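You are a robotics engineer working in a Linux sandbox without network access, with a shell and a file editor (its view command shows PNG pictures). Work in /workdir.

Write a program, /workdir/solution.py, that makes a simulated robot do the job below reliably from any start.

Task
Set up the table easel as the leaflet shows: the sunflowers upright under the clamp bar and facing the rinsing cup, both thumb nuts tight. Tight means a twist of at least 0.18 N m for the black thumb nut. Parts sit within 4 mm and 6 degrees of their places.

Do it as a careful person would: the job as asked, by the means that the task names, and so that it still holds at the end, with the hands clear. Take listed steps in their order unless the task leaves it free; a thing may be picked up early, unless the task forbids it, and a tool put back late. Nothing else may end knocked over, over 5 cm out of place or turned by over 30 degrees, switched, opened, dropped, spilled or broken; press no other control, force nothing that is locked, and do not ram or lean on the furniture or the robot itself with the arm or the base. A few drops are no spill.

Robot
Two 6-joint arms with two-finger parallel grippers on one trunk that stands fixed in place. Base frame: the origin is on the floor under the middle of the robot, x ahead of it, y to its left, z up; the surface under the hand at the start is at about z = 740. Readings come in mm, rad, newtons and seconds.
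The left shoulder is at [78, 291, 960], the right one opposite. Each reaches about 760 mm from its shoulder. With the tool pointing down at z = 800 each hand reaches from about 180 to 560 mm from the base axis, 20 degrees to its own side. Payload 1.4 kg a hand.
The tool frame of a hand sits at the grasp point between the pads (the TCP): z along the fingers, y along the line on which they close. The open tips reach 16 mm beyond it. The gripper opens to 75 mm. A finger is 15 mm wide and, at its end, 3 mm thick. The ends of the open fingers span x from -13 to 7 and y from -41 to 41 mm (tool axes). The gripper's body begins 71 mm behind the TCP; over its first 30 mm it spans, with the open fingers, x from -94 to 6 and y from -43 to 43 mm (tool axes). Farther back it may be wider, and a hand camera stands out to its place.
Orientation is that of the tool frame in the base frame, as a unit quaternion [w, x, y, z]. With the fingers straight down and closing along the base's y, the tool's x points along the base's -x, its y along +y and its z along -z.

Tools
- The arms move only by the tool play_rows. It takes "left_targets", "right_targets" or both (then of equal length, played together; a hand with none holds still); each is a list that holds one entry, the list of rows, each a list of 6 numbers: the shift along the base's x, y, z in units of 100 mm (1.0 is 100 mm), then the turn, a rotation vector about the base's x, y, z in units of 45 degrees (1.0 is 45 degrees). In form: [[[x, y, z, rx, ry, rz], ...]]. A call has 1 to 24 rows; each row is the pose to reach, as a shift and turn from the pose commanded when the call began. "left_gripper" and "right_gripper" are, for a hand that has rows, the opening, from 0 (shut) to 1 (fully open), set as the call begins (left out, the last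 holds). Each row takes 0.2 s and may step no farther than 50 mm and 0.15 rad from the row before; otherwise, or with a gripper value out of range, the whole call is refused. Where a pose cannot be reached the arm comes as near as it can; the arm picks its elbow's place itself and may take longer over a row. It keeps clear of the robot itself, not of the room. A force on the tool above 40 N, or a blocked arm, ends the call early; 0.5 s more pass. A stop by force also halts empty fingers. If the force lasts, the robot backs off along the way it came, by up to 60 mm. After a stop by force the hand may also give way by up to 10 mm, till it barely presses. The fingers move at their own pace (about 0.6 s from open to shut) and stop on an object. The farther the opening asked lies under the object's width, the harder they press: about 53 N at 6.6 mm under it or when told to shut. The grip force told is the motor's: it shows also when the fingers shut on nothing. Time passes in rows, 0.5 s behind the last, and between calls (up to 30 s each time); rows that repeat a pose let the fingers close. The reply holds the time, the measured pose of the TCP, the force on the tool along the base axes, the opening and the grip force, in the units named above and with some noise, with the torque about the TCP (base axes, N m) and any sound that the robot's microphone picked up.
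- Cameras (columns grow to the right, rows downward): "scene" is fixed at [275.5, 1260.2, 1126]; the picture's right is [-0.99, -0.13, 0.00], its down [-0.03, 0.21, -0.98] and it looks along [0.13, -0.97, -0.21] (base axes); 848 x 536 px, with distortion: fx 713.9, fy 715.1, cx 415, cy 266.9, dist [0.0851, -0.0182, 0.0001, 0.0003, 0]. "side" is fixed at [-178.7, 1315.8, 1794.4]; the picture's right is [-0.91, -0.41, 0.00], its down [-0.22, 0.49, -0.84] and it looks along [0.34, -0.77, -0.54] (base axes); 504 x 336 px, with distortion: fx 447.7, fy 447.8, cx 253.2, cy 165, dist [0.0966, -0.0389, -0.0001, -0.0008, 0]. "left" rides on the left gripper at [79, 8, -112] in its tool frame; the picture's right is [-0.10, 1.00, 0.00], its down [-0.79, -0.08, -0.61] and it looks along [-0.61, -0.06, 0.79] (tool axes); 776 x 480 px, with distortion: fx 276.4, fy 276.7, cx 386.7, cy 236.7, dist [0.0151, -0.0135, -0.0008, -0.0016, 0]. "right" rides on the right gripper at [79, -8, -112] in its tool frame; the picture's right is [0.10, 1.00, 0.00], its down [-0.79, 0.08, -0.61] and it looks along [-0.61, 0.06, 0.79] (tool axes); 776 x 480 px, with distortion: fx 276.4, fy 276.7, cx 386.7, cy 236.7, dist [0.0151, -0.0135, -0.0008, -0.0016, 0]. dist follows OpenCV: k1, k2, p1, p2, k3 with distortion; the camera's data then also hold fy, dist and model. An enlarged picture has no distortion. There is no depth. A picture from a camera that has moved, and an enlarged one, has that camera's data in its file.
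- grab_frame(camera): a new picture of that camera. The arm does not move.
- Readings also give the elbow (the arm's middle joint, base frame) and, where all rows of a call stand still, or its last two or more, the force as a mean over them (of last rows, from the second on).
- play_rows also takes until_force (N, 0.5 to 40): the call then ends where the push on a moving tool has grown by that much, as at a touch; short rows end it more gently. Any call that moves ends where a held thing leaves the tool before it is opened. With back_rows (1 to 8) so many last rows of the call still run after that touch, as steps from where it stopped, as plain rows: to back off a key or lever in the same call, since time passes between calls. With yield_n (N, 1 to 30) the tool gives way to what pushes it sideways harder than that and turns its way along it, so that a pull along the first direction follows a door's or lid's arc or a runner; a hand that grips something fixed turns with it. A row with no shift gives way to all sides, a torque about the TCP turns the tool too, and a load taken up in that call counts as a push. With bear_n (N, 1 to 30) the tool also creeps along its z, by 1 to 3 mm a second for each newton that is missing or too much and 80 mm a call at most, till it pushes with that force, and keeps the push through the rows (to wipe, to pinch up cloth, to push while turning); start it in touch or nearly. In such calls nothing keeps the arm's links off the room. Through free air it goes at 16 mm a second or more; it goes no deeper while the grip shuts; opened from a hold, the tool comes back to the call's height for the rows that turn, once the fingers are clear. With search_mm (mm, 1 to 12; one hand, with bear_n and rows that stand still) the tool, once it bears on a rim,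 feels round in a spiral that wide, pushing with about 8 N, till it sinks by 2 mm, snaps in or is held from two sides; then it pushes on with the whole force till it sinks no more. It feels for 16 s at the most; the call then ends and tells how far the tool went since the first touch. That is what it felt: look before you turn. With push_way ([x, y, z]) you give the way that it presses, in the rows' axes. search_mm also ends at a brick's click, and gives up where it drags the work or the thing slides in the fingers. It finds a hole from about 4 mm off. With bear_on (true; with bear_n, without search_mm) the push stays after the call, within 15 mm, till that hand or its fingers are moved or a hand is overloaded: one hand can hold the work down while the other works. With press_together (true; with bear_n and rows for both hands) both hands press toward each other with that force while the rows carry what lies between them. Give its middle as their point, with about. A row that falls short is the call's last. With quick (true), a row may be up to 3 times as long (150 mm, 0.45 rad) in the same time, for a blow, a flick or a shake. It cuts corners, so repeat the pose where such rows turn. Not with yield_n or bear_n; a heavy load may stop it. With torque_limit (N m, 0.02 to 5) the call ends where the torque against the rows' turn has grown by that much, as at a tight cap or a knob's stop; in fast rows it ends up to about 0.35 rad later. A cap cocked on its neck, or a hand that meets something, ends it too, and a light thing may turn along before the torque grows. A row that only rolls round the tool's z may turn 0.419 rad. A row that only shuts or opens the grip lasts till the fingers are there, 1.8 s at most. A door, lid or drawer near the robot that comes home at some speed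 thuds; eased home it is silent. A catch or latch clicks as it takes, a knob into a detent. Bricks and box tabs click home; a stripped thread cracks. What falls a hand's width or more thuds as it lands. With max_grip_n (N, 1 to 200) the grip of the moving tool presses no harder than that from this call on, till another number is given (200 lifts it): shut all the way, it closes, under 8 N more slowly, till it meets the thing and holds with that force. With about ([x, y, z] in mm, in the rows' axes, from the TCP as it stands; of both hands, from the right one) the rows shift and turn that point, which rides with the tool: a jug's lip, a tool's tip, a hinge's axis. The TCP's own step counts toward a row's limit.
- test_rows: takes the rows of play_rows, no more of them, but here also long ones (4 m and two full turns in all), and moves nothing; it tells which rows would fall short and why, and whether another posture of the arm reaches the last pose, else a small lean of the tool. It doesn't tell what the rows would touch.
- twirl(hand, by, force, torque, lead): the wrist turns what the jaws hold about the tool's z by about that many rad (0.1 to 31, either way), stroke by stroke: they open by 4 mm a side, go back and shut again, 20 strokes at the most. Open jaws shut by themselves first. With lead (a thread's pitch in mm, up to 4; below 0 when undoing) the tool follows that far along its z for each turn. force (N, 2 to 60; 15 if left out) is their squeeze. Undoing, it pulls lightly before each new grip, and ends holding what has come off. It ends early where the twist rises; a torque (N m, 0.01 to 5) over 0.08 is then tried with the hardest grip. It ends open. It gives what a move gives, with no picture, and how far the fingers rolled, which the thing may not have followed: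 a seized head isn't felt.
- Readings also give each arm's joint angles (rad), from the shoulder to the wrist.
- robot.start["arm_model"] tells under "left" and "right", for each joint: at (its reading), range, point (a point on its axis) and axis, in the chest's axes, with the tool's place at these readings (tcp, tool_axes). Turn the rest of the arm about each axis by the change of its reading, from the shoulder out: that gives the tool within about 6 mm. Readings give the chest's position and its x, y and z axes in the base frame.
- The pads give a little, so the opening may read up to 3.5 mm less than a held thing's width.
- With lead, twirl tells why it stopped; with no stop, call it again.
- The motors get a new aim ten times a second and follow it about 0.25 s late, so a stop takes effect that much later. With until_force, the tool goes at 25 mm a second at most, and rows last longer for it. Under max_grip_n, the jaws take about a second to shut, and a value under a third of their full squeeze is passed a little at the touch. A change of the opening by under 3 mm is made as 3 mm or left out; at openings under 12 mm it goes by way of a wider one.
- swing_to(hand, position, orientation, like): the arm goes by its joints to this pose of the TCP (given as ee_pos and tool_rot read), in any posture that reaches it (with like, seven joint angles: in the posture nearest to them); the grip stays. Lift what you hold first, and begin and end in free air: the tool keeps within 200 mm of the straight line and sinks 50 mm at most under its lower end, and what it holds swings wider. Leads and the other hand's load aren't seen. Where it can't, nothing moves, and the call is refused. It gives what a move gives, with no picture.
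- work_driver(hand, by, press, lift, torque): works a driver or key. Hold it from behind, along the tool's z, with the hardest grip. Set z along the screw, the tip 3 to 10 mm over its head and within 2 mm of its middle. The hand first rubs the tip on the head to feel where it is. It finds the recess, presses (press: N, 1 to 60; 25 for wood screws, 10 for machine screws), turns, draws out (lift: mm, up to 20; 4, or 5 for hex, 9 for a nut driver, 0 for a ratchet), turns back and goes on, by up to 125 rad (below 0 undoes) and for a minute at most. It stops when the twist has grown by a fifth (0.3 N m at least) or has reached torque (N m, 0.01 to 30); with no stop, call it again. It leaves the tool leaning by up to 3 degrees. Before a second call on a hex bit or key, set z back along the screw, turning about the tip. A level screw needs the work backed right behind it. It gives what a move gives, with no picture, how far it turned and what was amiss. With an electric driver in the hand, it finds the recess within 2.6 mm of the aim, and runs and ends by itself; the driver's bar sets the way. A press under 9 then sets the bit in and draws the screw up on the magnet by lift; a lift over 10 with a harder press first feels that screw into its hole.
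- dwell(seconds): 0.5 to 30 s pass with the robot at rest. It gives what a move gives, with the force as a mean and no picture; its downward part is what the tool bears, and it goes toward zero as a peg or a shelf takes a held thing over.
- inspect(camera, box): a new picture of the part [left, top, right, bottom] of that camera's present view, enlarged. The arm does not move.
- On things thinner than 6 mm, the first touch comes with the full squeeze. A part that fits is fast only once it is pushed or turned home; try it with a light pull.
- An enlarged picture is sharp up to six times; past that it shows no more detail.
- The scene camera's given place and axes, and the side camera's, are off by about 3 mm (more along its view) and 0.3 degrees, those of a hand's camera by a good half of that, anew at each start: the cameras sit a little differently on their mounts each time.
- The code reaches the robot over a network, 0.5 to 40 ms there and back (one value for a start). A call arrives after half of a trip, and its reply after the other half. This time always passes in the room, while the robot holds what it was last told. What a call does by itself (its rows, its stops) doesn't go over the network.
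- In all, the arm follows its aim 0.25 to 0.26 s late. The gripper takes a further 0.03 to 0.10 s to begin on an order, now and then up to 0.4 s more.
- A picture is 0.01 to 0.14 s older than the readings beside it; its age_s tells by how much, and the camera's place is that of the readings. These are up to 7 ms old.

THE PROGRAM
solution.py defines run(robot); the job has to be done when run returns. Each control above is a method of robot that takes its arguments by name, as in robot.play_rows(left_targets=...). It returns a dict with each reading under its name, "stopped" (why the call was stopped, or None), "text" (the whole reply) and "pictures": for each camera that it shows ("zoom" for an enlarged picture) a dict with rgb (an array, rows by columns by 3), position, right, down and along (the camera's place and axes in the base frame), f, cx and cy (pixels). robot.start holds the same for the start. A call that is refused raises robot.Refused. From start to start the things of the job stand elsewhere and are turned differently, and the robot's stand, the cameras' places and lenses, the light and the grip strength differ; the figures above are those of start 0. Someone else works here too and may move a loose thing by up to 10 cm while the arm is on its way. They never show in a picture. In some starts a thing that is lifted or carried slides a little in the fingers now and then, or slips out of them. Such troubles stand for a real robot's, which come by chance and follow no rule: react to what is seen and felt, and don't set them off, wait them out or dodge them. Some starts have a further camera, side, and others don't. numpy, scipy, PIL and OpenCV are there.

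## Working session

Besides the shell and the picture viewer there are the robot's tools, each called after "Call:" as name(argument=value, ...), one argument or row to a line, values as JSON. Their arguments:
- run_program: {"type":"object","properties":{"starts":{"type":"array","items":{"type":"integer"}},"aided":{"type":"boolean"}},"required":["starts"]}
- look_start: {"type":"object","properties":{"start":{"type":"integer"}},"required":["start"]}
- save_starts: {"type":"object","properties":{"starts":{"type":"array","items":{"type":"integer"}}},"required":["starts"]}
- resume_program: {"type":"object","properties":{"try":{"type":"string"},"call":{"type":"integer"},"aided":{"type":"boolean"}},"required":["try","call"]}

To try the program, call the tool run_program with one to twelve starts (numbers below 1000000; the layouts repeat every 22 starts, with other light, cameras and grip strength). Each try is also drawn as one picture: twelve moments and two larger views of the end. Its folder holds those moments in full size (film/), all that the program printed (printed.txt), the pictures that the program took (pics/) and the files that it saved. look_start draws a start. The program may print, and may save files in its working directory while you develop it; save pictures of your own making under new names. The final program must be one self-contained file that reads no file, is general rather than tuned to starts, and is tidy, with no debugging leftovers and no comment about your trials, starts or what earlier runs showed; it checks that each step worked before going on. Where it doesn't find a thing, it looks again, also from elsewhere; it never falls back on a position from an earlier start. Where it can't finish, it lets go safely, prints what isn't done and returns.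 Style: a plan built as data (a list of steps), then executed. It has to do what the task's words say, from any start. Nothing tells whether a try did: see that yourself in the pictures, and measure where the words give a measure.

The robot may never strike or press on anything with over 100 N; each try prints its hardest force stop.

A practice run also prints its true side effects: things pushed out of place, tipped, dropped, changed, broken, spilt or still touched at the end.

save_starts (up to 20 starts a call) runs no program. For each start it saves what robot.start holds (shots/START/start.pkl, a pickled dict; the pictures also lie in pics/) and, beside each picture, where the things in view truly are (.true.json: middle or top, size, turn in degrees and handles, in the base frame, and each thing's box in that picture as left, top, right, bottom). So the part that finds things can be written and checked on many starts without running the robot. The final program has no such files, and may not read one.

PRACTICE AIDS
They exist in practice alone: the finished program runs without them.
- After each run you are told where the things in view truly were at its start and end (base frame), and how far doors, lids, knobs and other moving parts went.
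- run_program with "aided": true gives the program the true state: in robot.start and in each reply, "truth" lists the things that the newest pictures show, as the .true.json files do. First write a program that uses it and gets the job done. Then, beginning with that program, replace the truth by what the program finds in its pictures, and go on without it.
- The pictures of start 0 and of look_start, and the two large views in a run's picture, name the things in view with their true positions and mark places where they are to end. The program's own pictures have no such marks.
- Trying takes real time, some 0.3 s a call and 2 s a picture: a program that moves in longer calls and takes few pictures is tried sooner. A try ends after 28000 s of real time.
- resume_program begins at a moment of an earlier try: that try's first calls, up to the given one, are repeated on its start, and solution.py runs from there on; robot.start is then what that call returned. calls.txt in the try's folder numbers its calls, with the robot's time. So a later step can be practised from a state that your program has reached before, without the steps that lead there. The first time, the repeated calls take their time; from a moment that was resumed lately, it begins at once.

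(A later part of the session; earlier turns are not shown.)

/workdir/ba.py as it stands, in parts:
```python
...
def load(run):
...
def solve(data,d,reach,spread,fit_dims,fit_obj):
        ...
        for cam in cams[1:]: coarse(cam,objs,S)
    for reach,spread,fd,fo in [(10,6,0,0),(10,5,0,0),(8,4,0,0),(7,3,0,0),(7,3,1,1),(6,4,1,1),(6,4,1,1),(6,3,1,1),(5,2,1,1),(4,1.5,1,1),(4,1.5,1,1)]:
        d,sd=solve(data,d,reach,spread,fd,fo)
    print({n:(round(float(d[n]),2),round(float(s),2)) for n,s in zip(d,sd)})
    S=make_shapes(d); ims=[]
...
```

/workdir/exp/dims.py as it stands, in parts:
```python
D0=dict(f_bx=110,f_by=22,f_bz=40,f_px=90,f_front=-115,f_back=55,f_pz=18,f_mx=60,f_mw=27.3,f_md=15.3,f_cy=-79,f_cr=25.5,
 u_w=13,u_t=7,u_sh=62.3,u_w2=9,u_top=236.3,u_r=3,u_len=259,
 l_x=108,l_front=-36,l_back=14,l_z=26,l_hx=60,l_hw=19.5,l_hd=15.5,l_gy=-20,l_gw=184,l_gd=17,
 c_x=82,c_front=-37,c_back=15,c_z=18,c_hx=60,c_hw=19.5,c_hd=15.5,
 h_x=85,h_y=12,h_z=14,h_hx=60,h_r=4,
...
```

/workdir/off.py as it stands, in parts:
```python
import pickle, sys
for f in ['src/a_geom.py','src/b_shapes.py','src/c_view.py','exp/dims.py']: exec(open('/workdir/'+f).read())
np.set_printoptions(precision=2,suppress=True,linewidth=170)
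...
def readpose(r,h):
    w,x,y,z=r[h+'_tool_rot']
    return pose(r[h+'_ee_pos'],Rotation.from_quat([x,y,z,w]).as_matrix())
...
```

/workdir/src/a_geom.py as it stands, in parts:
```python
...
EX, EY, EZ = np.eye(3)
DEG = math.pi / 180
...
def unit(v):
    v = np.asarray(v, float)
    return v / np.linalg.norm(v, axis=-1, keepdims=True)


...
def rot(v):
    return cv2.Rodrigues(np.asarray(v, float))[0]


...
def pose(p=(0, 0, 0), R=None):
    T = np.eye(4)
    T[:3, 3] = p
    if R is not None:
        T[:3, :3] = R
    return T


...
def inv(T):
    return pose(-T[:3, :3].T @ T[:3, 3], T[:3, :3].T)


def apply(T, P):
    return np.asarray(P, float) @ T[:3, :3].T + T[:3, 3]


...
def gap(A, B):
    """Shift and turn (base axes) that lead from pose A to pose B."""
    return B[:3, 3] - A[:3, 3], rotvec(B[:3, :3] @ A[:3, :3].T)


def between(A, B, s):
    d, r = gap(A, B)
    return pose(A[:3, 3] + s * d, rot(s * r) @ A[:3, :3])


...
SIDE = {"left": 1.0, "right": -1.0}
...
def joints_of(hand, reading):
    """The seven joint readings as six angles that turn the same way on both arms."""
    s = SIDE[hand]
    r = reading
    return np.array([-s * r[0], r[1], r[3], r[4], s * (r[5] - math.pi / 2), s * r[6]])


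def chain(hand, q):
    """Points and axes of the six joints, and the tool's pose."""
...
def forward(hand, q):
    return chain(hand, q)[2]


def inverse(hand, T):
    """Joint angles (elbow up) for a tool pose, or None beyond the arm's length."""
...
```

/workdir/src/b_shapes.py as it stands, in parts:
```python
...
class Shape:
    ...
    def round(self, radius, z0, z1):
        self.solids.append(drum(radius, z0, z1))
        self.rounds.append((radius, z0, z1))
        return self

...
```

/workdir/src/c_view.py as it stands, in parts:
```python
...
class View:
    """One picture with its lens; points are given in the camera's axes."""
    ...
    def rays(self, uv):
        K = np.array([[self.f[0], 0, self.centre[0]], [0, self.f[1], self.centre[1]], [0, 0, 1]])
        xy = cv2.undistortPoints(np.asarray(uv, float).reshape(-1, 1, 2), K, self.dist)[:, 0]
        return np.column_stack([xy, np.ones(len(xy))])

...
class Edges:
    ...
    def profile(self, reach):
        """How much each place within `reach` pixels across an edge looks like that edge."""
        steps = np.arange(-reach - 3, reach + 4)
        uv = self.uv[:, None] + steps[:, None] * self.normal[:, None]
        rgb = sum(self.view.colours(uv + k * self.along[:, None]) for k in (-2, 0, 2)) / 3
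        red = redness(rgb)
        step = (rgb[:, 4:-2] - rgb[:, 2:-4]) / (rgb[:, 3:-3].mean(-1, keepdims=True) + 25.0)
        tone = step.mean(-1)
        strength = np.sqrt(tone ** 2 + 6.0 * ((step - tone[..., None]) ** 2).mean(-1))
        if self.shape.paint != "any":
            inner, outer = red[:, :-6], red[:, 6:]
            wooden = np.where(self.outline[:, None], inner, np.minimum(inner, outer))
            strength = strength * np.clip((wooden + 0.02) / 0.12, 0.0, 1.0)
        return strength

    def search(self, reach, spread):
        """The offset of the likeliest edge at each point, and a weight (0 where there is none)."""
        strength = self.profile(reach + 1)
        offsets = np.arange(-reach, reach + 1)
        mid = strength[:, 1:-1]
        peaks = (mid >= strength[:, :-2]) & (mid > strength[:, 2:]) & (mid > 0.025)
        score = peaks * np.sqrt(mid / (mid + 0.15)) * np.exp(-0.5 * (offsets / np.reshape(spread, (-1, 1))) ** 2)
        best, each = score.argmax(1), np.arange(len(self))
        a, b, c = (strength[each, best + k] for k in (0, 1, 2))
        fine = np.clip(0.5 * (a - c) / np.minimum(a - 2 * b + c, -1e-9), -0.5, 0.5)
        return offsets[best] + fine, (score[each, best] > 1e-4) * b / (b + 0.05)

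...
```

View /workdir/v.png

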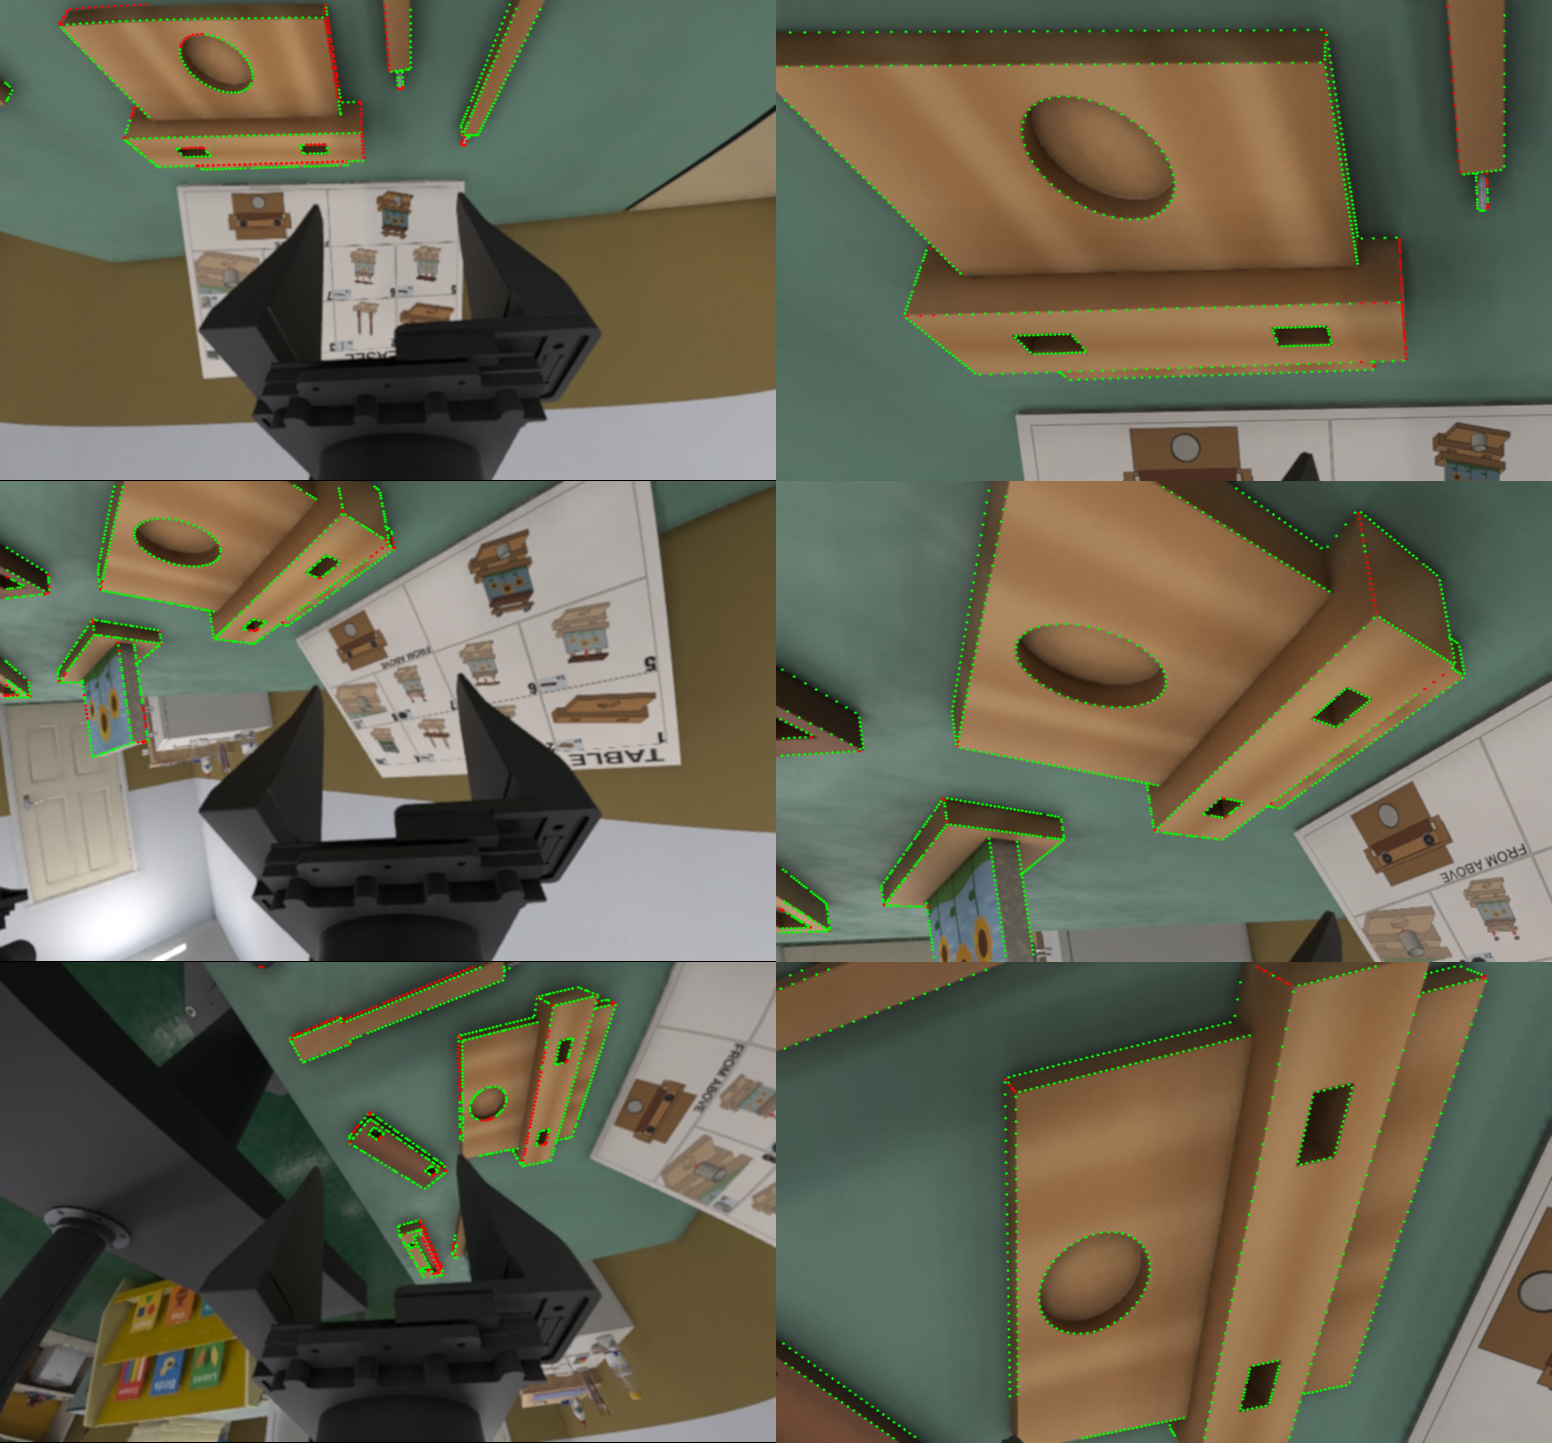

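```bash
cd /workdir; python3 - <<'EOF'
s=open('src/c_view.py').read()
s=s.replace("""        step = (rgb[:, 4:-2] - rgb[:, 2:-4]) / (rgb[:, 3:-3].mean(-1, keepdims=True) + 25.0)
""","""        step = (rgb[:, 4:-2] - rgb[:, 2:-4]) / (rgb.mean((1, 2), keepdims=True) + 25.0)
""")
s=s.replace("""            strength = strength * np.clip((wooden + 0.02) / 0.12, 0.0, 1.0)
        return strength
""","""            return strength, np.clip((wooden + 0.02) / 0.12, 0.0, 1.0)
        return strength, np.ones_like(strength)
""")
s=s.replace("""        strength = self.profile(reach + 1)
""","""        strength, painted = self.profile(reach + 1)
""").replace("score = peaks * np.sqrt","score = peaks * painted[:, 1:-1] * np.sqrt")
open('src/c_view.py','w').write(s)
s=open('exp/dims.py').read()
s=s.replace('f_front=-115,f_back=55','f_front=-110,f_back=60').replace('f_cy=-79','f_cy=-75').replace('u_sh=62.3','u_sh=62').replace('u_top=236.3','u_top=236').replace('l_gy=-20','l_gy=-21').replace('c_front=-37,c_back=15','c_front=-38,c_back=14')
open('exp/dims.py','w').write(s)
s=open('ba.py').read()
s=s.replace("""    for reach,spread,fd,fo in [(10,6,0,0),(10,5,0,0),(8,4,0,0),(7,3,0,0),(7,3,1,1),(6,4,1,1),(6,4,1,1),(6,3,1,1),(5,2,1,1),(4,1.5,1,1),(4,1.5,1,1)]:
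        d,sd=solve(data,d,reach,spread,fd,fo)
""","""    for reach,spread,fd,fo in [(10,6,0,0),(10,5,0,0),(8,4,0,0),(7,3,0,1),(6,4,1,1),(6,4,1,1)]:
        d,sd=solve(data,d,reach,spread,fd,fo)
    for objs,cams in data:
        for c in cams[1:]:
            if len(c['views'])>1:
                z=c['views'].pop(); cams.append(dict(c,views=[z],given=z.given,zoom=True))
    for reach,spread,fd,fo in [(6,3,1,1),(5,2,1,1),(4,1.5,1,1),(4,1.5,1,1)]:
        d,sd=solve(data,d,reach,spread,fd,fo)
""")
open('ba.py','w').write(s)
EOF
time timeout 570 python3 ba.py 006_start0 006_start5 006_start16
cat > an1.py <<'EOF'
exec(open('/workdir/off.py').read())
d,data=pickle.load(open('ba.pkl','rb'))
for objs,cams in data[:1]:
    print('scene',*gap(cams[0]['given'],cams[0]['T']))
    full=[c for c in cams[1:] if not c.get('zoom')]; zs=[c for c in cams if c.get('zoom')]
    for c,z in list(zip(full,zs))[::2]:
        h=c['l']['hand']; Tr=readpose(c['l']['read'],h); M=inv(Tr)@c['given']
        Tt=c['T']@inv(M); qr=joints_of(h,c['l']['read'][h+'_joint angles'])
        qc=inverse(h,c['l']['cmd'][h]); qt=inverse(h,Tt)
        dp,dr=gap(Tr,Tt); a,b=gap(c['T'],z['T']); e,f=gap(c['given'],z['given'])
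        print(h[0],'err',dp.round(0),(dr/DEG).round(1),'dq',(qt-qr)/DEG,'lag',(qr-qc)/DEG,'z',np.linalg.norm(a).round(1),(np.linalg.norm(b)/DEG).round(2),np.linalg.norm(e).round(1),(np.linalg.norm(f)/DEG).round(2))
EOF
python3 an1.py
```

```text
reach 10 median 1.7932944893836975 inl 0.29893102359063023
reach 10 median 0.8036901280283928 inl 0.5756527597482624
reach 8 median 0.4716668874025345 inl 0.7253492160121094
reach 7 median 0.3821178078651428 inl 0.7864868649757399
reach 6 median 0.5230012536048889 inl 0.6793868327126009
reach 6 median 0.2972169816493988 inl 0.8695015231775229
reach 6 median 0.26725882291793823 inl 0.9043681641288419
reach 5 median 0.16490091383457184 inl 0.9316670310184848
reach 4 median 0.15669409930706024 inl 0.9396169546578489
reach 4 median 0.15213905274868011 inl 0.9403883457290743
{'f_bx': (110.0, 0.0), 'f_by': (21.87, 0.01), 'f_bz': (39.36, 0.01), 'f_px': (89.95, 0.01), 'f_front': (-110.04, 0.02), 'f_back': (59.88, 0.02), 'f_pz': (17.28, 0.01), 'f_mx': (60.0, 0.0), 'f_mw': (26.82, 0.01), 'f_md': (14.42, 0.01), 'f_cy': (-75.29, 0.01), 'f_cr': (24.95, 0.01), 'u_w': (12.94, 0.02), 'u_t': (6.48, 0.01), 'u_sh': (61.47, 0.03), 'u_w2': (8.91, 0.01), 'u_top': (235.75, 0.04), 'u_r': (2.29, 0.02), 'u_len': (257.98, 0.06), 'l_x': (107.94, 0.04), 'l_front': (-35.81, 0.03), 'l_back': (14.02, 0.03), 'l_z': (25.43, 0.03), 'l_hx': (60.07, 0.04), 'l_hw': (19.1, 0.06), 'l_hd': (14.4, 0.05), 'l_gy': (-20.99, 0.03), 'l_gw': (184.27, 0.11), 'l_gd': (16.46, 0.05), 'c_x': (81.78, 0.03), 'c_front': (-37.65, 0.03), 'c_back': (13.9, 0.03), 'c_z': (17.49, 0.02), 'c_hx': (60.01, 0.03), 'c_hw': (18.96, 0.05), 'c_hd': (14.88, 0.04), 'h_x': (84.86, 0.03), 'h_y': (11.83, 0.03), 'h_z': (13.66, 0.03), 'h_hx': (60.06, 0.04), 'h_r': (3.81, 0.02), 'v_x': (89.6, 0.12), 'v_y':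 (7.32, 0.04), 'v_z': (129.27, 0.09), 'b_x': (104.92, 0.04), 'b_y': (29.84, 0.02), 'b_z': (17.17, 0.02), 'p_r': (23.98, 0.03), 'p_z': (50.25, 0.06), 'p_ri': (22.0, 2.0), 'n_r': (13.69, 0.06), 'n_z0': (4.33, 0.08), 'n_z': (14.42, 0.06), 'n_rt': (13.21, 0.06), 'n_hr': (2.69, 0.1), 'n_hub': (9.0, 2.0)}
scene [-3.63  2.91  1.07] [ 0. -0.  0.]
l err [-4. 10. -7.] [-0.7  3.5  1.7] dq [ 1.53  0.63 -0.57  2.83 -2.27  1.54] lag [ 0.42 -0.93  0.98  0.39 -0.47 -0.55] z 0.9 0.16 0.2 0.04
l err [-2. 13. -8.] [0.1 2.8 1.7] dq [ 1.77 -0.64  1.81  1.01 -2.    0.82] lag [ 0.21  1.13 -1.33 -0.15 -0.38 -0.24] z 0.6 0.16 0.1 0.01
l err [-5. 12. -4.] [0.2 5.  1.8] dq [ 1.55  1.78 -2.85  5.16 -1.71  1.06] lag [-0.43 -1.31  2.1  -1.9   0.53  0.74] z 0.7 0.21 0.3 0.03
l err [0. 5. 3.] [-1.4  3.9  2.6] dq [ 2.56  1.91 -1.49  3.15 -1.92  0.23] lag [ 0.13  0.52 -0.31  0.73 -0.29 -0.95] z 1.6 0.09 0.0 0.0
l err [ -4.   9. -12.] [-1.   4.7  0.5] dq [ 1.57  0.89 -1.04  3.59 -2.72  1.76] lag [-0.32 -0.79  0.58  0.78  0.61  0.5 ] z 0.3 0.08 0.1 0.01
l err [  0.  14. -15.] [0.9 4.2 0.2] dq [ 2.05 -0.33  1.44  2.13 -3.11  1.45] lag [ 0.1   0.87 -0.45  0.71  0.06 -0.56] z 0.3 0.07 0.1 0.01
l err [-6.  9. -4.] [-0.5  4.1  1.9] dq [ 2.19  0.59 -0.18  3.01 -2.34  0.85] lag [-0.28  0.8   0.71 -0.96  0.41  0.46] z 0.7 0.06 0.0 0.0
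l err [-2. 10. -9.] [-1.1  3.2  1. ] dq [ 1.94  0.18  0.17  1.96 -2.74  1.15] lag [ 0.36 -0.86 -0.55  0.79 -0.68 -0.68] z 0.7 0.04 0.0 0.01
l err [-4. 14. -2.] [1.  3.6 2.8] dq [ 1.87  0.79 -1.21  3.6  -1.43  1.17] lag [-0.34 -0.95  1.23 -0.94 -0.13  0.4 ] z 0.2 0.16 0.0 0.01
l err [-3. 10. -1.] [-0.2  5.7  1.3] dq [ 1.53  3.51 -5.74  7.48 -1.53  0.26] lag [-0.45 -0.51  0.36 -0.7   0.44  0.7 ] z 0.3 0.1 0.1 0.01
l err [-7.  8. -3.] [-1.3  4.5  2. ] dq [ 2.01  1.28 -1.31  3.65 -2.03  0.89] lag [-0.37 -0.81  1.05 -1.1   0.52  0.57] z 0.7 0.15 0.0 0.0
r err [ 2.  0. -1.] [-2.1 -1.9  1.6] dq [ 1.01  0.09 -0.32 -0.21 -2.7   0.9 ] lag [-0.6  -1.41  1.94 -1.52 -0.29 -0.15] z 1.0 0.13 0.0 0.01
r err [-0.  2.  3.] [-2.5 -0.5  1.4] dq [ 1.42  0.07 -0.09  0.15 -2.29  0.96] lag [ 0.5   0.93 -0.77  0.8   0.48  0.21] z 0.9 0.12 0.0 0.01
r err [1. 1. 2.] [-2.1 -2.1  1.1] dq [ 1.1   0.61 -0.91  0.41 -2.76  1.01] lag [-0.36 -0.32  0.07  0.72  0.68 -0.27] z 0.8 0.13 0.2 0.01
r err [-0.  2. -1.] [-2.2 -1.5  1.7] dq [ 1.24 -0.41  0.48 -0.57 -2.48  0.98] lag [ 0.21 -0.35 -0.43 -0.02 -0.57 -0.25] z 1.2 0.15 0.0 0.0
r err [-1.  1.  0.] [-2.6 -0.6  1.1] dq [ 1.19 -0.36  0.18 -0.11 -2.46  1.1 ] lag [ 0.36 -0.11 -0.43  0.05 -0.59  0.23] z 1.0 0.08 0.1 0.05
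r err [ 1. -1.  1.] [-2.3 -1.4  0.8] dq [ 1.55 -0.03  0.07 -0.24 -2.73  0.82] lag [-0.1   0.8  -0.78  0.64  0.39  0.54] z 0.3 0.09 0.0 0.01
r err [ 3. -0.  2.] [-1.9 -2.2  1.3] dq [ 1.16  0.45 -0.45  0.18 -2.64  1.12] lag [-0.19 -0.66  0.79  0.45  0.44  0.03] z 0.3 0.03 0.0 0.0
r err [-1.  0. -1.] [-2.5 -1.   1.5] dq [ 1.58 -0.78  0.54 -0.39 -2.4   0.67] lag [ 0.4   0.8  -0.47  0.24 -0.31  0.35] z 0.7 0.2 0.0 0.01
r err [-4.  9. -1.] [-4.1 -1.2  1.1] dq [ 3.91 -2.16  1.51 -1.31 -4.1  -2.77] lag [ 0.17  0.94 -1.1   0.08 -0.48 -0.31] z 5.7 1.0 0.0 0.0
r err [ 0.  1. -1.] [-2.4 -1.1  1.1] dq [ 1.17 -0.5   0.38 -0.36 -2.22  1.04] lag [ 0.14 -0.47  0.97 -1.02 -0.44 -0.32] z 0.1 0.1 0.0 0.01
r err [ 0. -1.  1.] [-2.4 -1.1  1.5] dq [ 1.12 -0.37  0.17 -0.21 -2.44  0.8 ] lag [-0.3   0.78  0.63 -0.44 -0.31 -0.26] z 0.6 0.09 0.1 0.04
real	1m58.258s
user	3m14.766s
sys	0m2.074s
```

```bash
cd /workdir; cat > an2.py <<'EOF'
exec(open('/workdir/off.py').read())
from scipy.optimize import least_squares
d,data=pickle.load(open('ba.pkl','rb'))
def grav(h,q):
    P,A,T=chain(h,q)
    ms=[(1.5,(P[1]+P[2])/2,2),(1.0,(P[2]+P[3])/2,3),(0.45,(P[3]+P[4])/2,4),(0.4,P[4],5),(0.75,apply(T,[-44,0,-95]),6)]
    return np.array([sum(m*9.81*np.cross((p-P[j])/1000,-EZ)@A[j] for m,p,n in ms if j<n) for j in range(6)])
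sets=[]
for objs,cams in data:
    for h in SIDE:
        rows=[]
        full=[c for c in cams[1:] if not c.get('zoom') and c['l']['hand']==h]; zs=[c for c in cams if c.get('zoom') and c['l']['hand']==h]
        prev=None
        for c,z in zip(full,zs):
            Tr=readpose(c['l']['read'],h); M=inv(Tr)@c['given']; qr=joints_of(h,c['l']['read'][h+'_joint angles'])
            a,b=gap(c['T'],z['T'])
            qc=inverse(h,c['l']['cmd'][h])
            if np.linalg.norm(a)<2 and prev is not None: rows.append(dict(q=qr,M=M,C=between(c['T'],z['T'],.5),g=grav(h,qr),dir=np.sign(qr-prev),lag=np.sign(qc-qr),given=z['given'],lagv=qc-qr))
            prev=qr
        M=np.mean([r['M'] for r in rows],0); u,_,v=np.linalg.svd(M[:3,:3]); M[:3,:3]=u@v
        for r in rows: r['q']=inverse(h,r['given']@inv(M))
        sets.append((h,M,rows))
def fit(h,M,rows,use):
    def res(x,prior=True):
        out=[]
        for r in rows:
            dq=x[:6]*DEG+('g' in use)*x[12:18]*DEG*r['g']+('d' in use)*x[18:24]*DEG*r['dir']+('s' in use)*x[24:30]*DEG*np.tanh(r['g']/0.05)+('l' in use)*x[30:36]*r['lagv']
            C=forward(h,r['q']+dq)@M@pose(x[6:9],rot(x[9:12]*DEG))
            a,b=gap(C,r['C']); out.append(np.r_[a,b/DEG*5])
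        out=np.array(out)
        return np.r_[out.ravel(),x[6:9]/2*.5,x[9:12]/.2*.5,x[12:]*0.5,x[:6]*0.05] if prior else out
    x=least_squares(res,np.zeros(36),loss='soft_l1').x; o=res(x,False)
    return x,o
if __name__=='__main__':
  for use in ['','g','gd','gds','gl']:
    print('model',use)
    for h,M,rows in sets:
        x,o=fit(h,M,rows,use)
        print(h[0],len(rows),'rms',np.sqrt((o[:,:3]**2).mean()).round(2),(np.sqrt((o[:,3:]**2).mean())/5).round(3),'off',x[:6],'mnt',x[6:9].round(1),*[f'{k} {x[i:i+6]}' for k,i in (('g',12),('d',18),('s',24),('l',30)) if k in use])
EOF
python3 an2.py
```

```text
model 
l 21 rms 2.41 0.28 off [ 1.33  0.32  0.03  2.61 -1.52  1.71] mnt [ 3.4 -0.  -1.1]
r 18 rms 0.94 0.219 off [ 0.93 -0.02 -0.29  0.12 -2.35  1.32] mnt [ 1.7 -0.5  1. ]
l 20 rms 0.93 0.204 off [ 0.32  0.24 -0.01  0.75 -0.36 -0.81] mnt [-0.9 -2.2  1.3]
r 21 rms 1.68 0.263 off [ 0.1  -0.9   1.11 -1.25 -0.39 -0.34] mnt [ 2.6  3.2 -5.6]
l 21 rms 1.55 0.182 off [ 1.45  0.4   0.24  1.37 -2.16  1.29] mnt [ 2.4  0.  -2.6]
r 20 rms 1.19 0.214 off [-0.14  0.3   0.    0.61 -0.61 -1.69] mnt [ 2.1  1.5 -4.5]
model g
l 21 rms 2.26 0.267 off [ 1.36  0.32 -4.75  3.1  -1.61  1.67] mnt [ 3.4 -0.1 -0.3] g [ 0.    0.    0.82 -0.51  1.02  0.  ]
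r 18 rms 0.93 0.208 off [ 0.93 -0.28 -0.68 -0.01 -2.39  1.32] mnt [ 1.7 -0.9  1.3] g [-0.    0.03  0.05  0.49 -0.4   0.  ]
l 20 rms 0.87 0.188 off [ 0.35  0.16 -1.87  0.82 -0.32 -0.84] mnt [-1.  -2.5  1.8] g [-0.    0.01  0.31  0.15  0.01  0.  ]
r 21 rms 1.48 0.248 off [ 0.14 -1.34  4.46 -1.55 -0.37 -0.4 ] mnt [ 2.2  3.  -5.4] g [ 0.    0.06 -0.61  1.13 -0.28  0.  ]
l 21 rms 1.35 0.176 off [ 1.46  0.46 -5.46  1.81 -2.16  1.29] mnt [ 2.5 -0.2 -2.3] g [ 0.   -0.    0.99 -0.7   0.16  0.  ]
r 20 rms 1.05 0.201 off [-0.13  0.13 -3.71  0.69 -0.67 -1.73] mnt [ 2.   1.2 -4.4] g [ 0.    0.02  0.65 -0.11 -0.66  0.  ]
model gd
l 21 rms 2.2 0.266 off [ 1.36  0.4  -4.18  3.05 -1.61  1.67] mnt [ 3.3 -0.4 -0.6] g [-0.    0.    0.71 -0.35  1.    0.  ] d [-0.1  -0.07 -0.02 -0.   -0.1  -0.03]
r 18 rms 0.94 0.189 off [ 0.94 -0.29 -0.62 -0.02 -2.36  1.27] mnt [ 1.6 -0.7  1. ] g [-0.    0.04  0.05  0.34 -0.88  0.  ] d [-0.06 -0.05 -0.02 -0.05 -0.13 -0.06]
l 20 rms 0.73 0.156 off [ 0.35  0.28 -1.61  0.75 -0.28 -0.86] mnt [-1.1 -2.2  1.6] g [-0.    0.01  0.26  0.28 -0.1   0.  ] d [-0.13  0.01 -0.02 -0.03 -0.15 -0.08]
r 21 rms 1.45 0.221 off [ 0.13 -1.47  4.45 -1.64 -0.52 -0.41] mnt [ 2.4  3.2 -5.6] g [-0.    0.08 -0.6   1.1  -1.7   0.  ] d [ 0.02 -0.1  -0.12 -0.1  -0.23 -0.04]
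l 21 rms 1.18 0.165 off [ 1.5   0.44 -5.2   1.77 -2.19  1.23] mnt [ 2.  -0.1 -2.6] g [-0.    0.01  0.94 -0.62  0.29 -0.  ] d [-0.15 -0.06  0.   -0.02 -0.07 -0.05]
r 20 rms 0.96 0.185 off [-0.1   0.26 -3.4   0.5  -0.69 -1.75] mnt [ 1.9  2.  -4.8] g [ 0.    0.01  0.63  0.01 -0.86  0.  ] d [-0.12 -0.02 -0.04  0.06 -0.16 -0.01]
model gds
l 21 rms 2.19 0.266 off [ 1.36  0.39 -4.12  2.59 -1.6   1.68] mnt [ 3.3 -0.4 -0.6] g [ 0.    0.    0.7  -0.43  1.1  -0.  ] d [-0.1  -0.07 -0.   -0.01 -0.11 -0.04] s [ 0.    0.   -0.04  0.53 -0.02  0.  ]
r 18 rms 0.93 0.171 off [ 0.95 -0.26 -0.64 -0.03 -2.32  1.27] mnt [ 1.5 -0.8  0.9] g [-0.    0.03  0.06  0.35  0.32 -0.  ] d [-0.04 -0.05 -0.   -0.04 -0.2  -0.05] s [-0.   -0.   -0.01  0.   -0.33  0.  ]
l 20 rms 0.72 0.154 off [ 0.36  0.27 -1.66  0.75 -0.35 -0.87] mnt [-1.1 -2.2  1.7] g [-0.    0.01  0.27  0.24 -0.33 -0.  ] d [-0.13  0.01 -0.01 -0.03 -0.17 -0.08] s [ 0.    0.   -0.02  0.06  0.12  0.  ]
r 21 rms 1.47 0.203 off [ 0.14 -1.52  4.16 -1.59 -0.46 -0.42] mnt [ 2.3  3.1 -5.5] g [-0.    0.09 -0.56  1.46 -0.33 -0.  ] d [ 0.03 -0.11 -0.13 -0.07 -0.25 -0.03] s [-0.   -0.02  0.04 -0.18 -0.3   0.  ]
l 21 rms 1.17 0.156 off [ 1.5   0.4  -5.47  1.57 -2.19  1.23] mnt [ 2.   0.1 -2.6] g [ 0.    0.01  1.   -0.75 -0.02  0.  ] d [-0.14 -0.09 -0.02 -0.01 -0.09 -0.06] s [ 0.    0.   -0.05  0.27  0.1   0.  ]
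r 20 rms 0.95 0.177 off [-0.11  0.31 -3.14  0.49 -0.7  -1.75] mnt [ 1.9  2.  -4.8] g [ 0.    0.    0.58 -0.11  0.39 -0.  ] d [-0.13 -0.01 -0.02  0.04 -0.15 -0.02] s [-0.    0.   -0.03  0.09 -0.24  0.  ]
model gl
l 21 rms 2.21 0.269 off [ 1.39  0.35 -4.32  3.01 -1.63  1.66] mnt [ 3.3 -0.4 -0.7] g [-0.    0.    0.74 -0.39  1.24 -0.  ] l [-0.23 -0.07 -0.02  0.04  0.09 -0.04]
r 18 rms 0.96 0.191 off [ 0.95 -0.27 -1.03  0.02 -2.38  1.27] mnt [ 1.6 -0.7  1. ] g [ 0.    0.03  0.12  0.28 -0.61  0.  ] l [-0.19 -0.04 -0.06 -0.12 -0.16 -0.12]
l 20 rms 0.73 0.169 off [ 0.36  0.17 -1.88  0.8  -0.27 -0.86] mnt [-1.2 -2.4  1.6] g [-0.    0.02  0.3   0.24 -0.17  0.  ] l [-0.35 -0.02  0.01 -0.05 -0.25 -0.15]
r 21 rms 1.45 0.245 off [ 0.14 -1.41  4.3  -1.56 -0.42 -0.4 ] mnt [ 2.4  3.1 -5.5] g [ 0.    0.07 -0.58  1.03 -0.7   0.  ] l [-0.01 -0.11 -0.13 -0.15 -0.11 -0.08]
l 21 rms 1.23 0.159 off [ 1.49  0.42 -5.66  1.81 -2.17  1.26] mnt [ 2.3 -0.2 -2.4] g [ 0.    0.01  1.02 -0.69  0.2  -0.  ] l [-0.4  -0.1  -0.03 -0.02 -0.05 -0.06]
r 20 rms 0.98 0.193 off [-0.09  0.26 -3.33  0.55 -0.68 -1.73] mnt [ 1.9  1.7 -4.7] g [-0.    0.01  0.6   0.02 -0.86 -0.  ] l [-0.39  0.01 -0.01  0.07 -0.22 -0.13]
```

```bash
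cd /workdir; cat > an3.py <<'EOF'
exec(open('/workdir/an2.py').read().split("def fit")[0])
def twistcols(h,r,M):
    P,A,T=chain(h,r['q']); C=T@M; c=C[:3,3]
    def rev(a,p): return np.r_[np.cross(a,c-p),a/DEG*5]*DEG
    def tr(a): return np.r_[a,0,0,0]
    J=[rev(A[j],P[j]) for j in range(6)]
    q=r['q']-[0,.3,1.5,1,0,0]
    out=np.array([math.cos(r['q'][0]),math.sin(r['q'][0]),0])
    G=dict(off=(J,2),
      mnt=([tr(a) for a in T[:3,:3].T],1.5),mrot=([rev(a,c) for a in T[:3,:3].T],.2),
      base=([tr(a) for a in np.eye(3)],3),brot=([rev(a,P[0]) for a in (EX,EY)],.5),
      gain=([J[j]*q[j] for j in range(6)],1),
      quad=([J[j]*q[j]**2 for j in range(6)],1),
      link=([tr(unit(P[2]-P[1])),tr(unit(P[3]-P[2])),tr(unit(P[4]-P[3])),tr(out),tr(A[1])],3),
      skew=([rev(out,P[1]),rev(unit(P[2]-P[1]),P[1]),rev(np.cross(A[1],unit(P[2]-P[1])),P[2]),rev(unit(P[3]-P[2]),P[2]),rev(np.cross(A[1],unit(P[3]-P[2])),P[3]),rev(unit(P[4]-P[3]),P[3]),rev(np.cross(A[4],A[5]),P[4])],.5),
      g=([J[j]*(r['g'][j]-[0,7,6,.3,0,0][j]) for j in (1,2,3,4)],.5),
      d=([J[j]*r['dir'][j] for j in range(6)],.15),
      s=([J[j]*np.tanh(r['g'][j]/.05) for j in (3,4)],.3))
    a,b=gap(C,r['C'])
    return G,np.r_[a,b/DEG*5]
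def fit(h,M,rows,use):
    Gs=[twistcols(h,r,M) for r in rows]
    # relinearise about the offsets
    X=np.array([np.array(sum([G[u][0] for u in use],[])).T for G,y in Gs]); Y=np.array([y for G,y in Gs])
    sig=np.concatenate([[Gs[0][0][u][1]]*len(Gs[0][0][u][0]) for u in use])
    def sol(m):
        A=X[m].reshape(-1,len(sig)); return np.linalg.solve(A.T@A/.25+np.diag(sig**-2.),A.T@Y[m].ravel()/.25)
    n=len(rows); loo=np.array([Y[i]-X[i]@sol(np.arange(n)!=i) for i in range(n)])
    x=sol(np.ones(n,bool)); k=0; o={}
    for u in use: m=len(Gs[0][0][u][0]); o[u]=x[k:k+m]; k+=m
    return o,loo
B=['off','mnt','mrot']
for use in [[],['base'],['base','brot'],['gain'],['link'],['skew'],['gain','quad'],['gain','d'],['link','d'],['base','d'],['base','brot','d'],['link','d','g','s'],['base','d','g','s'],['gain','link','d','g','s'],['gain','link','d','g','s','base','brot','skew','quad']]:
    R=[fit(h,M,rows,B+use) for h,M,rows in sets]
    print(use,np.array([np.sqrt((l[:,:3]**2).mean()) for o,l in R]),np.array([np.sqrt((l[:,3:]**2).mean())/5 for o,l in R]))
for o,l in R[:4]: print({k:v.round(2).tolist() for k,v in o.items()})
EOF
python3 an3.py
```

```text
[] [2.59 1.03 1.05 1.8  1.7  1.33] [0.32 0.24 0.22 0.28 0.19 0.23]
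['base'] [0.95 0.61 0.91 0.74 1.02 1.01] [0.18 0.21 0.21 0.27 0.19 0.25]
['base', 'brot'] [0.78 0.59 0.73 0.65 0.76 0.69] [0.15 0.15 0.17 0.15 0.13 0.15]
['gain'] [2.54 1.09 0.92 1.36 1.53 1.27] [0.35 0.25 0.23 0.3  0.23 0.24]
['link'] [2.01 1.03 0.96 1.38 1.3  1.03] [0.19 0.21 0.21 0.27 0.19 0.24]
['skew'] [2.41 1.06 1.04 1.82 1.53 1.35] [0.25 0.23 0.22 0.29 0.2  0.25]
['gain', 'quad'] [2.63 1.14 0.93 1.4  1.57 1.36] [0.38 0.28 0.23 0.32 0.23 0.29]
['gain', 'd'] [2.59 1.11 0.88 1.34 1.53 1.26] [0.37 0.24 0.22 0.29 0.23 0.24]
['link', 'd'] [1.94 1.07 0.78 1.4  1.23 1.01] [0.2  0.22 0.19 0.28 0.18 0.24]
['base', 'd'] [0.79 0.57 0.78 0.74 0.97 0.92] [0.19 0.21 0.19 0.28 0.19 0.26]
['base', 'brot', 'd'] [0.58 0.5  0.47 0.56 0.51 0.51] [0.13 0.09 0.14 0.12 0.1  0.13]
['link', 'd', 'g', 's'] [1.97 1.05 0.75 1.44 1.2  1.02] [0.17 0.21 0.18 0.24 0.16 0.21]
['base', 'd', 'g', 's'] [0.75 0.58 0.77 0.7  0.86 0.8 ] [0.15 0.2  0.18 0.24 0.16 0.22]
['gain', 'link', 'd', 'g', 's'] [1.92 1.05 0.77 1.07 1.21 1.02] [0.19 0.21 0.19 0.26 0.17 0.21]
['gain', 'link', 'd', 'g', 's', 'base', 'brot', 'skew', 'quad'] [0.45 0.55 0.41 0.43 0.35 0.44] [0.09 0.09 0.1  0.09 0.06 0.1 ]
{'off': [0.17, 0.22, 0.48, 2.57, -1.78, 3.01], 'mnt': [0.83, -0.21, -3.14], 'mrot': [0.08, 0.03, -0.02], 'gain': [-0.19, 0.31, 0.0, -0.02, -0.21, -0.0], 'link': [0.3, 0.89, -0.46, 1.23, -0.45], 'd': [-0.15, -0.06, -0.01, -0.02, -0.08, -0.05], 'g': [0.01, -0.01, 0.37, -0.05], 's': [0.44, 0.14], 'base': [10.71, 7.44, -5.1], 'brot': [-0.11, -0.82], 'skew': [-0.0, 0.05, 0.12, -0.08, 0.06, 0.05, 0.11], 'quad': [-0.04, -0.15, 0.1, -0.04, 0.19, -0.03]}
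{'off': [0.39, 0.42, 0.26, -0.04, -2.13, 1.72], 'mnt': [0.1, 0.53, 1.04], 'mrot': [-0.14, -0.06, -0.04], 'gain': [0.0, 0.12, -0.06, -0.14, 0.05, 0.05], 'link': [0.4, 0.98, 0.42, -0.64, 1.22], 'd': [-0.12, -0.04, -0.0, -0.0, -0.12, -0.06], 'g': [0.02, -0.04, 0.35, 0.02], 's': [-0.0, 0.1], 'base': [-0.38, 3.38, 0.36], 'brot': [0.19, -0.82], 'skew': [0.05, -0.06, -0.14, 0.05, -0.03, 0.03, 0.01], 'quad': [0.04, -0.04, -0.03, 0.01, 0.08, 0.01]}
{'off': [0.53, 0.77, 0.27, 0.94, -1.03, -0.81], 'mnt': [1.06, -0.73, 1.0], 'mrot': [-0.01, -0.28, 0.04], 'gain': [0.0, 0.27, -0.01, -0.02, -0.71, -0.05], 'link': [0.41, 0.43, 0.01, 0.17, -0.51], 'd': [-0.12, -0.03, -0.02, -0.05, -0.09, -0.08], 'g': [-0.01, 0.02, 0.25, 0.1], 's': [0.15, -0.01], 'base': [1.76, -1.02, -2.53], 'brot': [0.09, -1.0], 'skew': [0.08, 0.05, 0.08, -0.13, 0.17, -0.06, 0.15], 'quad': [0.2, -0.28, 0.04, -0.09, -0.32, -0.06]}
{'off': [0.08, 1.26, 0.05, -1.47, 0.02, -0.42], 'mnt': [0.76, 2.0, -3.33], 'mrot': [-0.06, -0.21, -0.07], 'gain': [0.21, -0.06, -0.02, -0.12, -0.57, 0.02], 'link': [1.37, 0.55, -0.42, -2.14, -2.1], 'd': [-0.12, -0.09, -0.08, -0.05, -0.12, -0.07], 'g': [0.02, 0.03, -0.02, 0.1], 's': [0.13, -0.02], 'base': [-4.11, -2.79, 0.41], 'brot': [0.08, -1.2], 'skew': [-0.23, 0.11, 0.1, 0.12, -0.01, 0.26, -0.17], 'quad': [-0.13, -0.01, 0.01, -0.08, 0.44, -0.03]}
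```

```bash
cd /workdir; cat > an4.py <<'EOF'
exec(open('/workdir/an2.py').read().split("def fit")[0])
for h,M,rows in sets:
    L=np.array([r['lagv'] for r in rows])/DEG; D=np.array([r['dir'] for r in rows]); G=np.array([r['g'] for r in rows])
    o=[]
    for j in range(6):
        A=np.column_stack([D[:,j],np.ones(len(L))]); c=np.linalg.lstsq(A,L[:,j],rcond=None)[0]; o.append((c[0],c[1],np.median(abs(L[:,j]-A@c))*1.5))
    o=np.array(o); print(h,'band',o[:,0],'bias',o[:,1],'sd',o[:,2])
st=pickle.load(open('shots/0/start.pkl','rb'))
def tri(obs):
    A=np.zeros((3,3)); b=np.zeros(3)
    for p,uv in obs:
        v=View(p); d=unit(v.given[:3,:3]@v.rays([uv])[0]); Q=np.eye(3)-np.outer(d,d); A+=Q; b+=Q@v.given[:3,3]
    return np.linalg.solve(A,b)
def plane(p,uv,z):
    v=View(p); d=v.given[:3,:3]@v.rays([uv])[0]; return v.given[:3,3]+d*(z-v.given[2,3])/d[2]
p=st['pictures']['scene']
print([plane(p,uv,893) for uv in [(605,345),(822,355),(557,229)]],[plane(p,uv,900) for uv in [(605,345),(822,355),(557,229)]])
print('table edge',[plane(p,uv,740) for uv in [(527,462),(521,254)]])
L=pickle.load(open('runs/002_start0/pics/../../006_start0/log.pkl','rb'))['log']
print([t for l in L for t in l['truth'] if 'leaf' in t['name']][:1])
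import json
z=json.load(open('runs/002_start0/pics/001_zoom.json')); z['rgb']=np.zeros((540,848,3),np.uint8)
a,b=plane(z,(405,521),742),plane(z,(698,362),742); print(a,b,np.linalg.norm(a-b))
for uv,c in [((155,70),a),((513,18),b)]:
    v=View(z); d=v.given[:3,:3]@v.rays([uv])[0]; n=unit(b-a); t=(c-v.given[:3,3])@n/(d@n); P=v.given[:3,3]+t*d; print(P-c,np.linalg.norm(P-c))
print(plane(z,(133,496),741))
EOF
python3 an4.py
```

```text
left band [0.25 0.73 0.68 0.87 0.4  0.6 ] bias [ 0.07  0.14 -0.34  0.09 -0.04 -0.01] sd [0.13 0.28 0.32 0.21 0.13 0.16]
right band [0.31 0.57 0.39 0.44 0.47 0.32] bias [-0.03 -0.08 -0.   -0.02 -0.06 -0.02] sd [0.22 0.22 0.46 0.3  0.16 0.19]
left band [0.2  0.92 0.78 0.59 0.46 0.4 ] bias [ 0.04  0.1  -0.22  0.12  0.01 -0.11] sd [0.13 0.44 0.39 0.24 0.25 0.21]
right band [0.2  0.68 0.68 0.72 0.55 0.42] bias [-0.06  0.12 -0.21  0.09  0.12  0.12] sd [0.32 0.32 0.31 0.34 0.14 0.28]
left band [0.28 0.74 0.51 0.59 0.42 0.39] bias [ 0.06  0.06 -0.16  0.1  -0.07 -0.17] sd [0.19 0.25 0.42 0.4  0.18 0.28]
right band [0.25 0.64 0.52 0.66 0.55 0.38] bias [ 0.04  0.1  -0.15 -0.01  0.05  0.1 ] sd [0.13 0.19 0.24 0.35 0.19 0.18]
[array([175.8 , 542.97, 893.  ]), array([-24.97, 542.25, 893.  ]), array([ 179.58, -195.67,  893.  ])] [array([178.8 , 564.52, 900.  ]), array([-15.94, 563.82, 900.  ]), array([ 182.46, -151.93,  900.  ])]
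table edge [array([248.72, 505.89, 740.  ]), array([ 240.48, -703.44,  740.  ])]
[{'name': 'leaflet', 'centre': [790.0, -84.0, 873.0], 'size': [420.0, 193.0, 265.0], 'yaw': -100.0, 'tilt': 0, 'foot_top_z': [740.0, 1005.0]}]
[739.98 129.21 742.  ] [ 663.71 -282.77  742.  ] 418.98145203241353
[149.26 -27.63 261.68] 302.5142033736182
[146.62 -27.15 262.23] 301.66528638780306
[926.02 100.75 741.  ]
```

```bash
cd /workdir; cat > an5.py <<'EOF'
exec(open('/workdir/off.py').read())
d,data=pickle.load(open('ba.pkl','rb'))
for objs,cams in data:
  for h in SIDE:
    L=[];Tq=[];G=[]
    for c in cams[1:]:
        l=c['l']
        if c.get('zoom') or l['hand']!=h: continue
        r=l['read']; q=joints_of(h,r[h+'_joint angles']); P,A,T=chain(h,q)
        F=np.array(r[h+'_contact_force']); M=np.array(r[h+'_ft_torque'])
        Tq.append([A[j]@(M+np.cross((T[:3,3]-P[j])/1000,F)) for j in range(6)]); L.append(inverse(h,l['cmd'][h])-q)
    L=np.array(L);Tq=np.array(Tq); o=[]
    for j in range(6):
        c=np.polyfit(L[:,j],Tq[:,j],1); o.append((c[0],c[1],np.std(Tq[:,j]-np.polyval(c,L[:,j])),np.abs(Tq[:,j]).mean()))
    o=np.array(o); print(h[0],'K',o[:,0],'c',o[:,1],'res',o[:,2],'|t|',o[:,3])
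EOF
python3 an5.py
```

```text
l K [-58.48  21.25 -91.81  36.25   3.12 -11.21] c [-0.21  0.26  0.17  0.51 -0.09  0.09] res [0.44 0.78 1.13 1.2  0.18 0.17] |t| [0.46 0.72 1.68 1.17 0.16 0.19]
r K [-29.5   32.04 -48.97  31.31  -4.1   -0.19] c [ 0.04  0.25  0.15  0.13 -0.01  0.05] res [0.48 0.42 1.38 1.04 0.17 0.1 ] |t| [0.4  0.45 1.31 0.95 0.14 0.08]
l K [-26.13  20.01 -80.56  29.51  -0.81 -17.42] c [-0.04  0.33  0.13  0.47 -0.01 -0.03] res [0.45 0.64 1.04 1.27 0.15 0.19] |t| [0.34 0.69 1.57 1.16 0.12 0.2 ]
r K [ -7.52  27.43 -94.44  36.24  -0.1   -7.16] c [-0.01  0.06 -0.16  0.26 -0.01  0.05] res [0.32 0.46 0.95 0.9  0.1  0.12] |t| [0.23 0.48 1.41 0.91 0.08 0.12]
l K [ -37.85   22.48 -102.3     9.33    1.75   -7.24] c [-0.04  0.27  0.08  0.41 -0.01  0.03] res [0.58 0.64 1.21 1.24 0.17 0.19] |t| [0.41 0.63 1.44 1.07 0.15 0.15]
r K [ -36.04   39.32 -125.56   39.45   -0.83   -4.04] c [ 0.13  0.19 -0.02  0.36  0.01  0.01] res [0.41 0.31 1.02 1.07 0.14 0.16] |t| [0.37 0.5  1.5  1.04 0.12 0.12]
```

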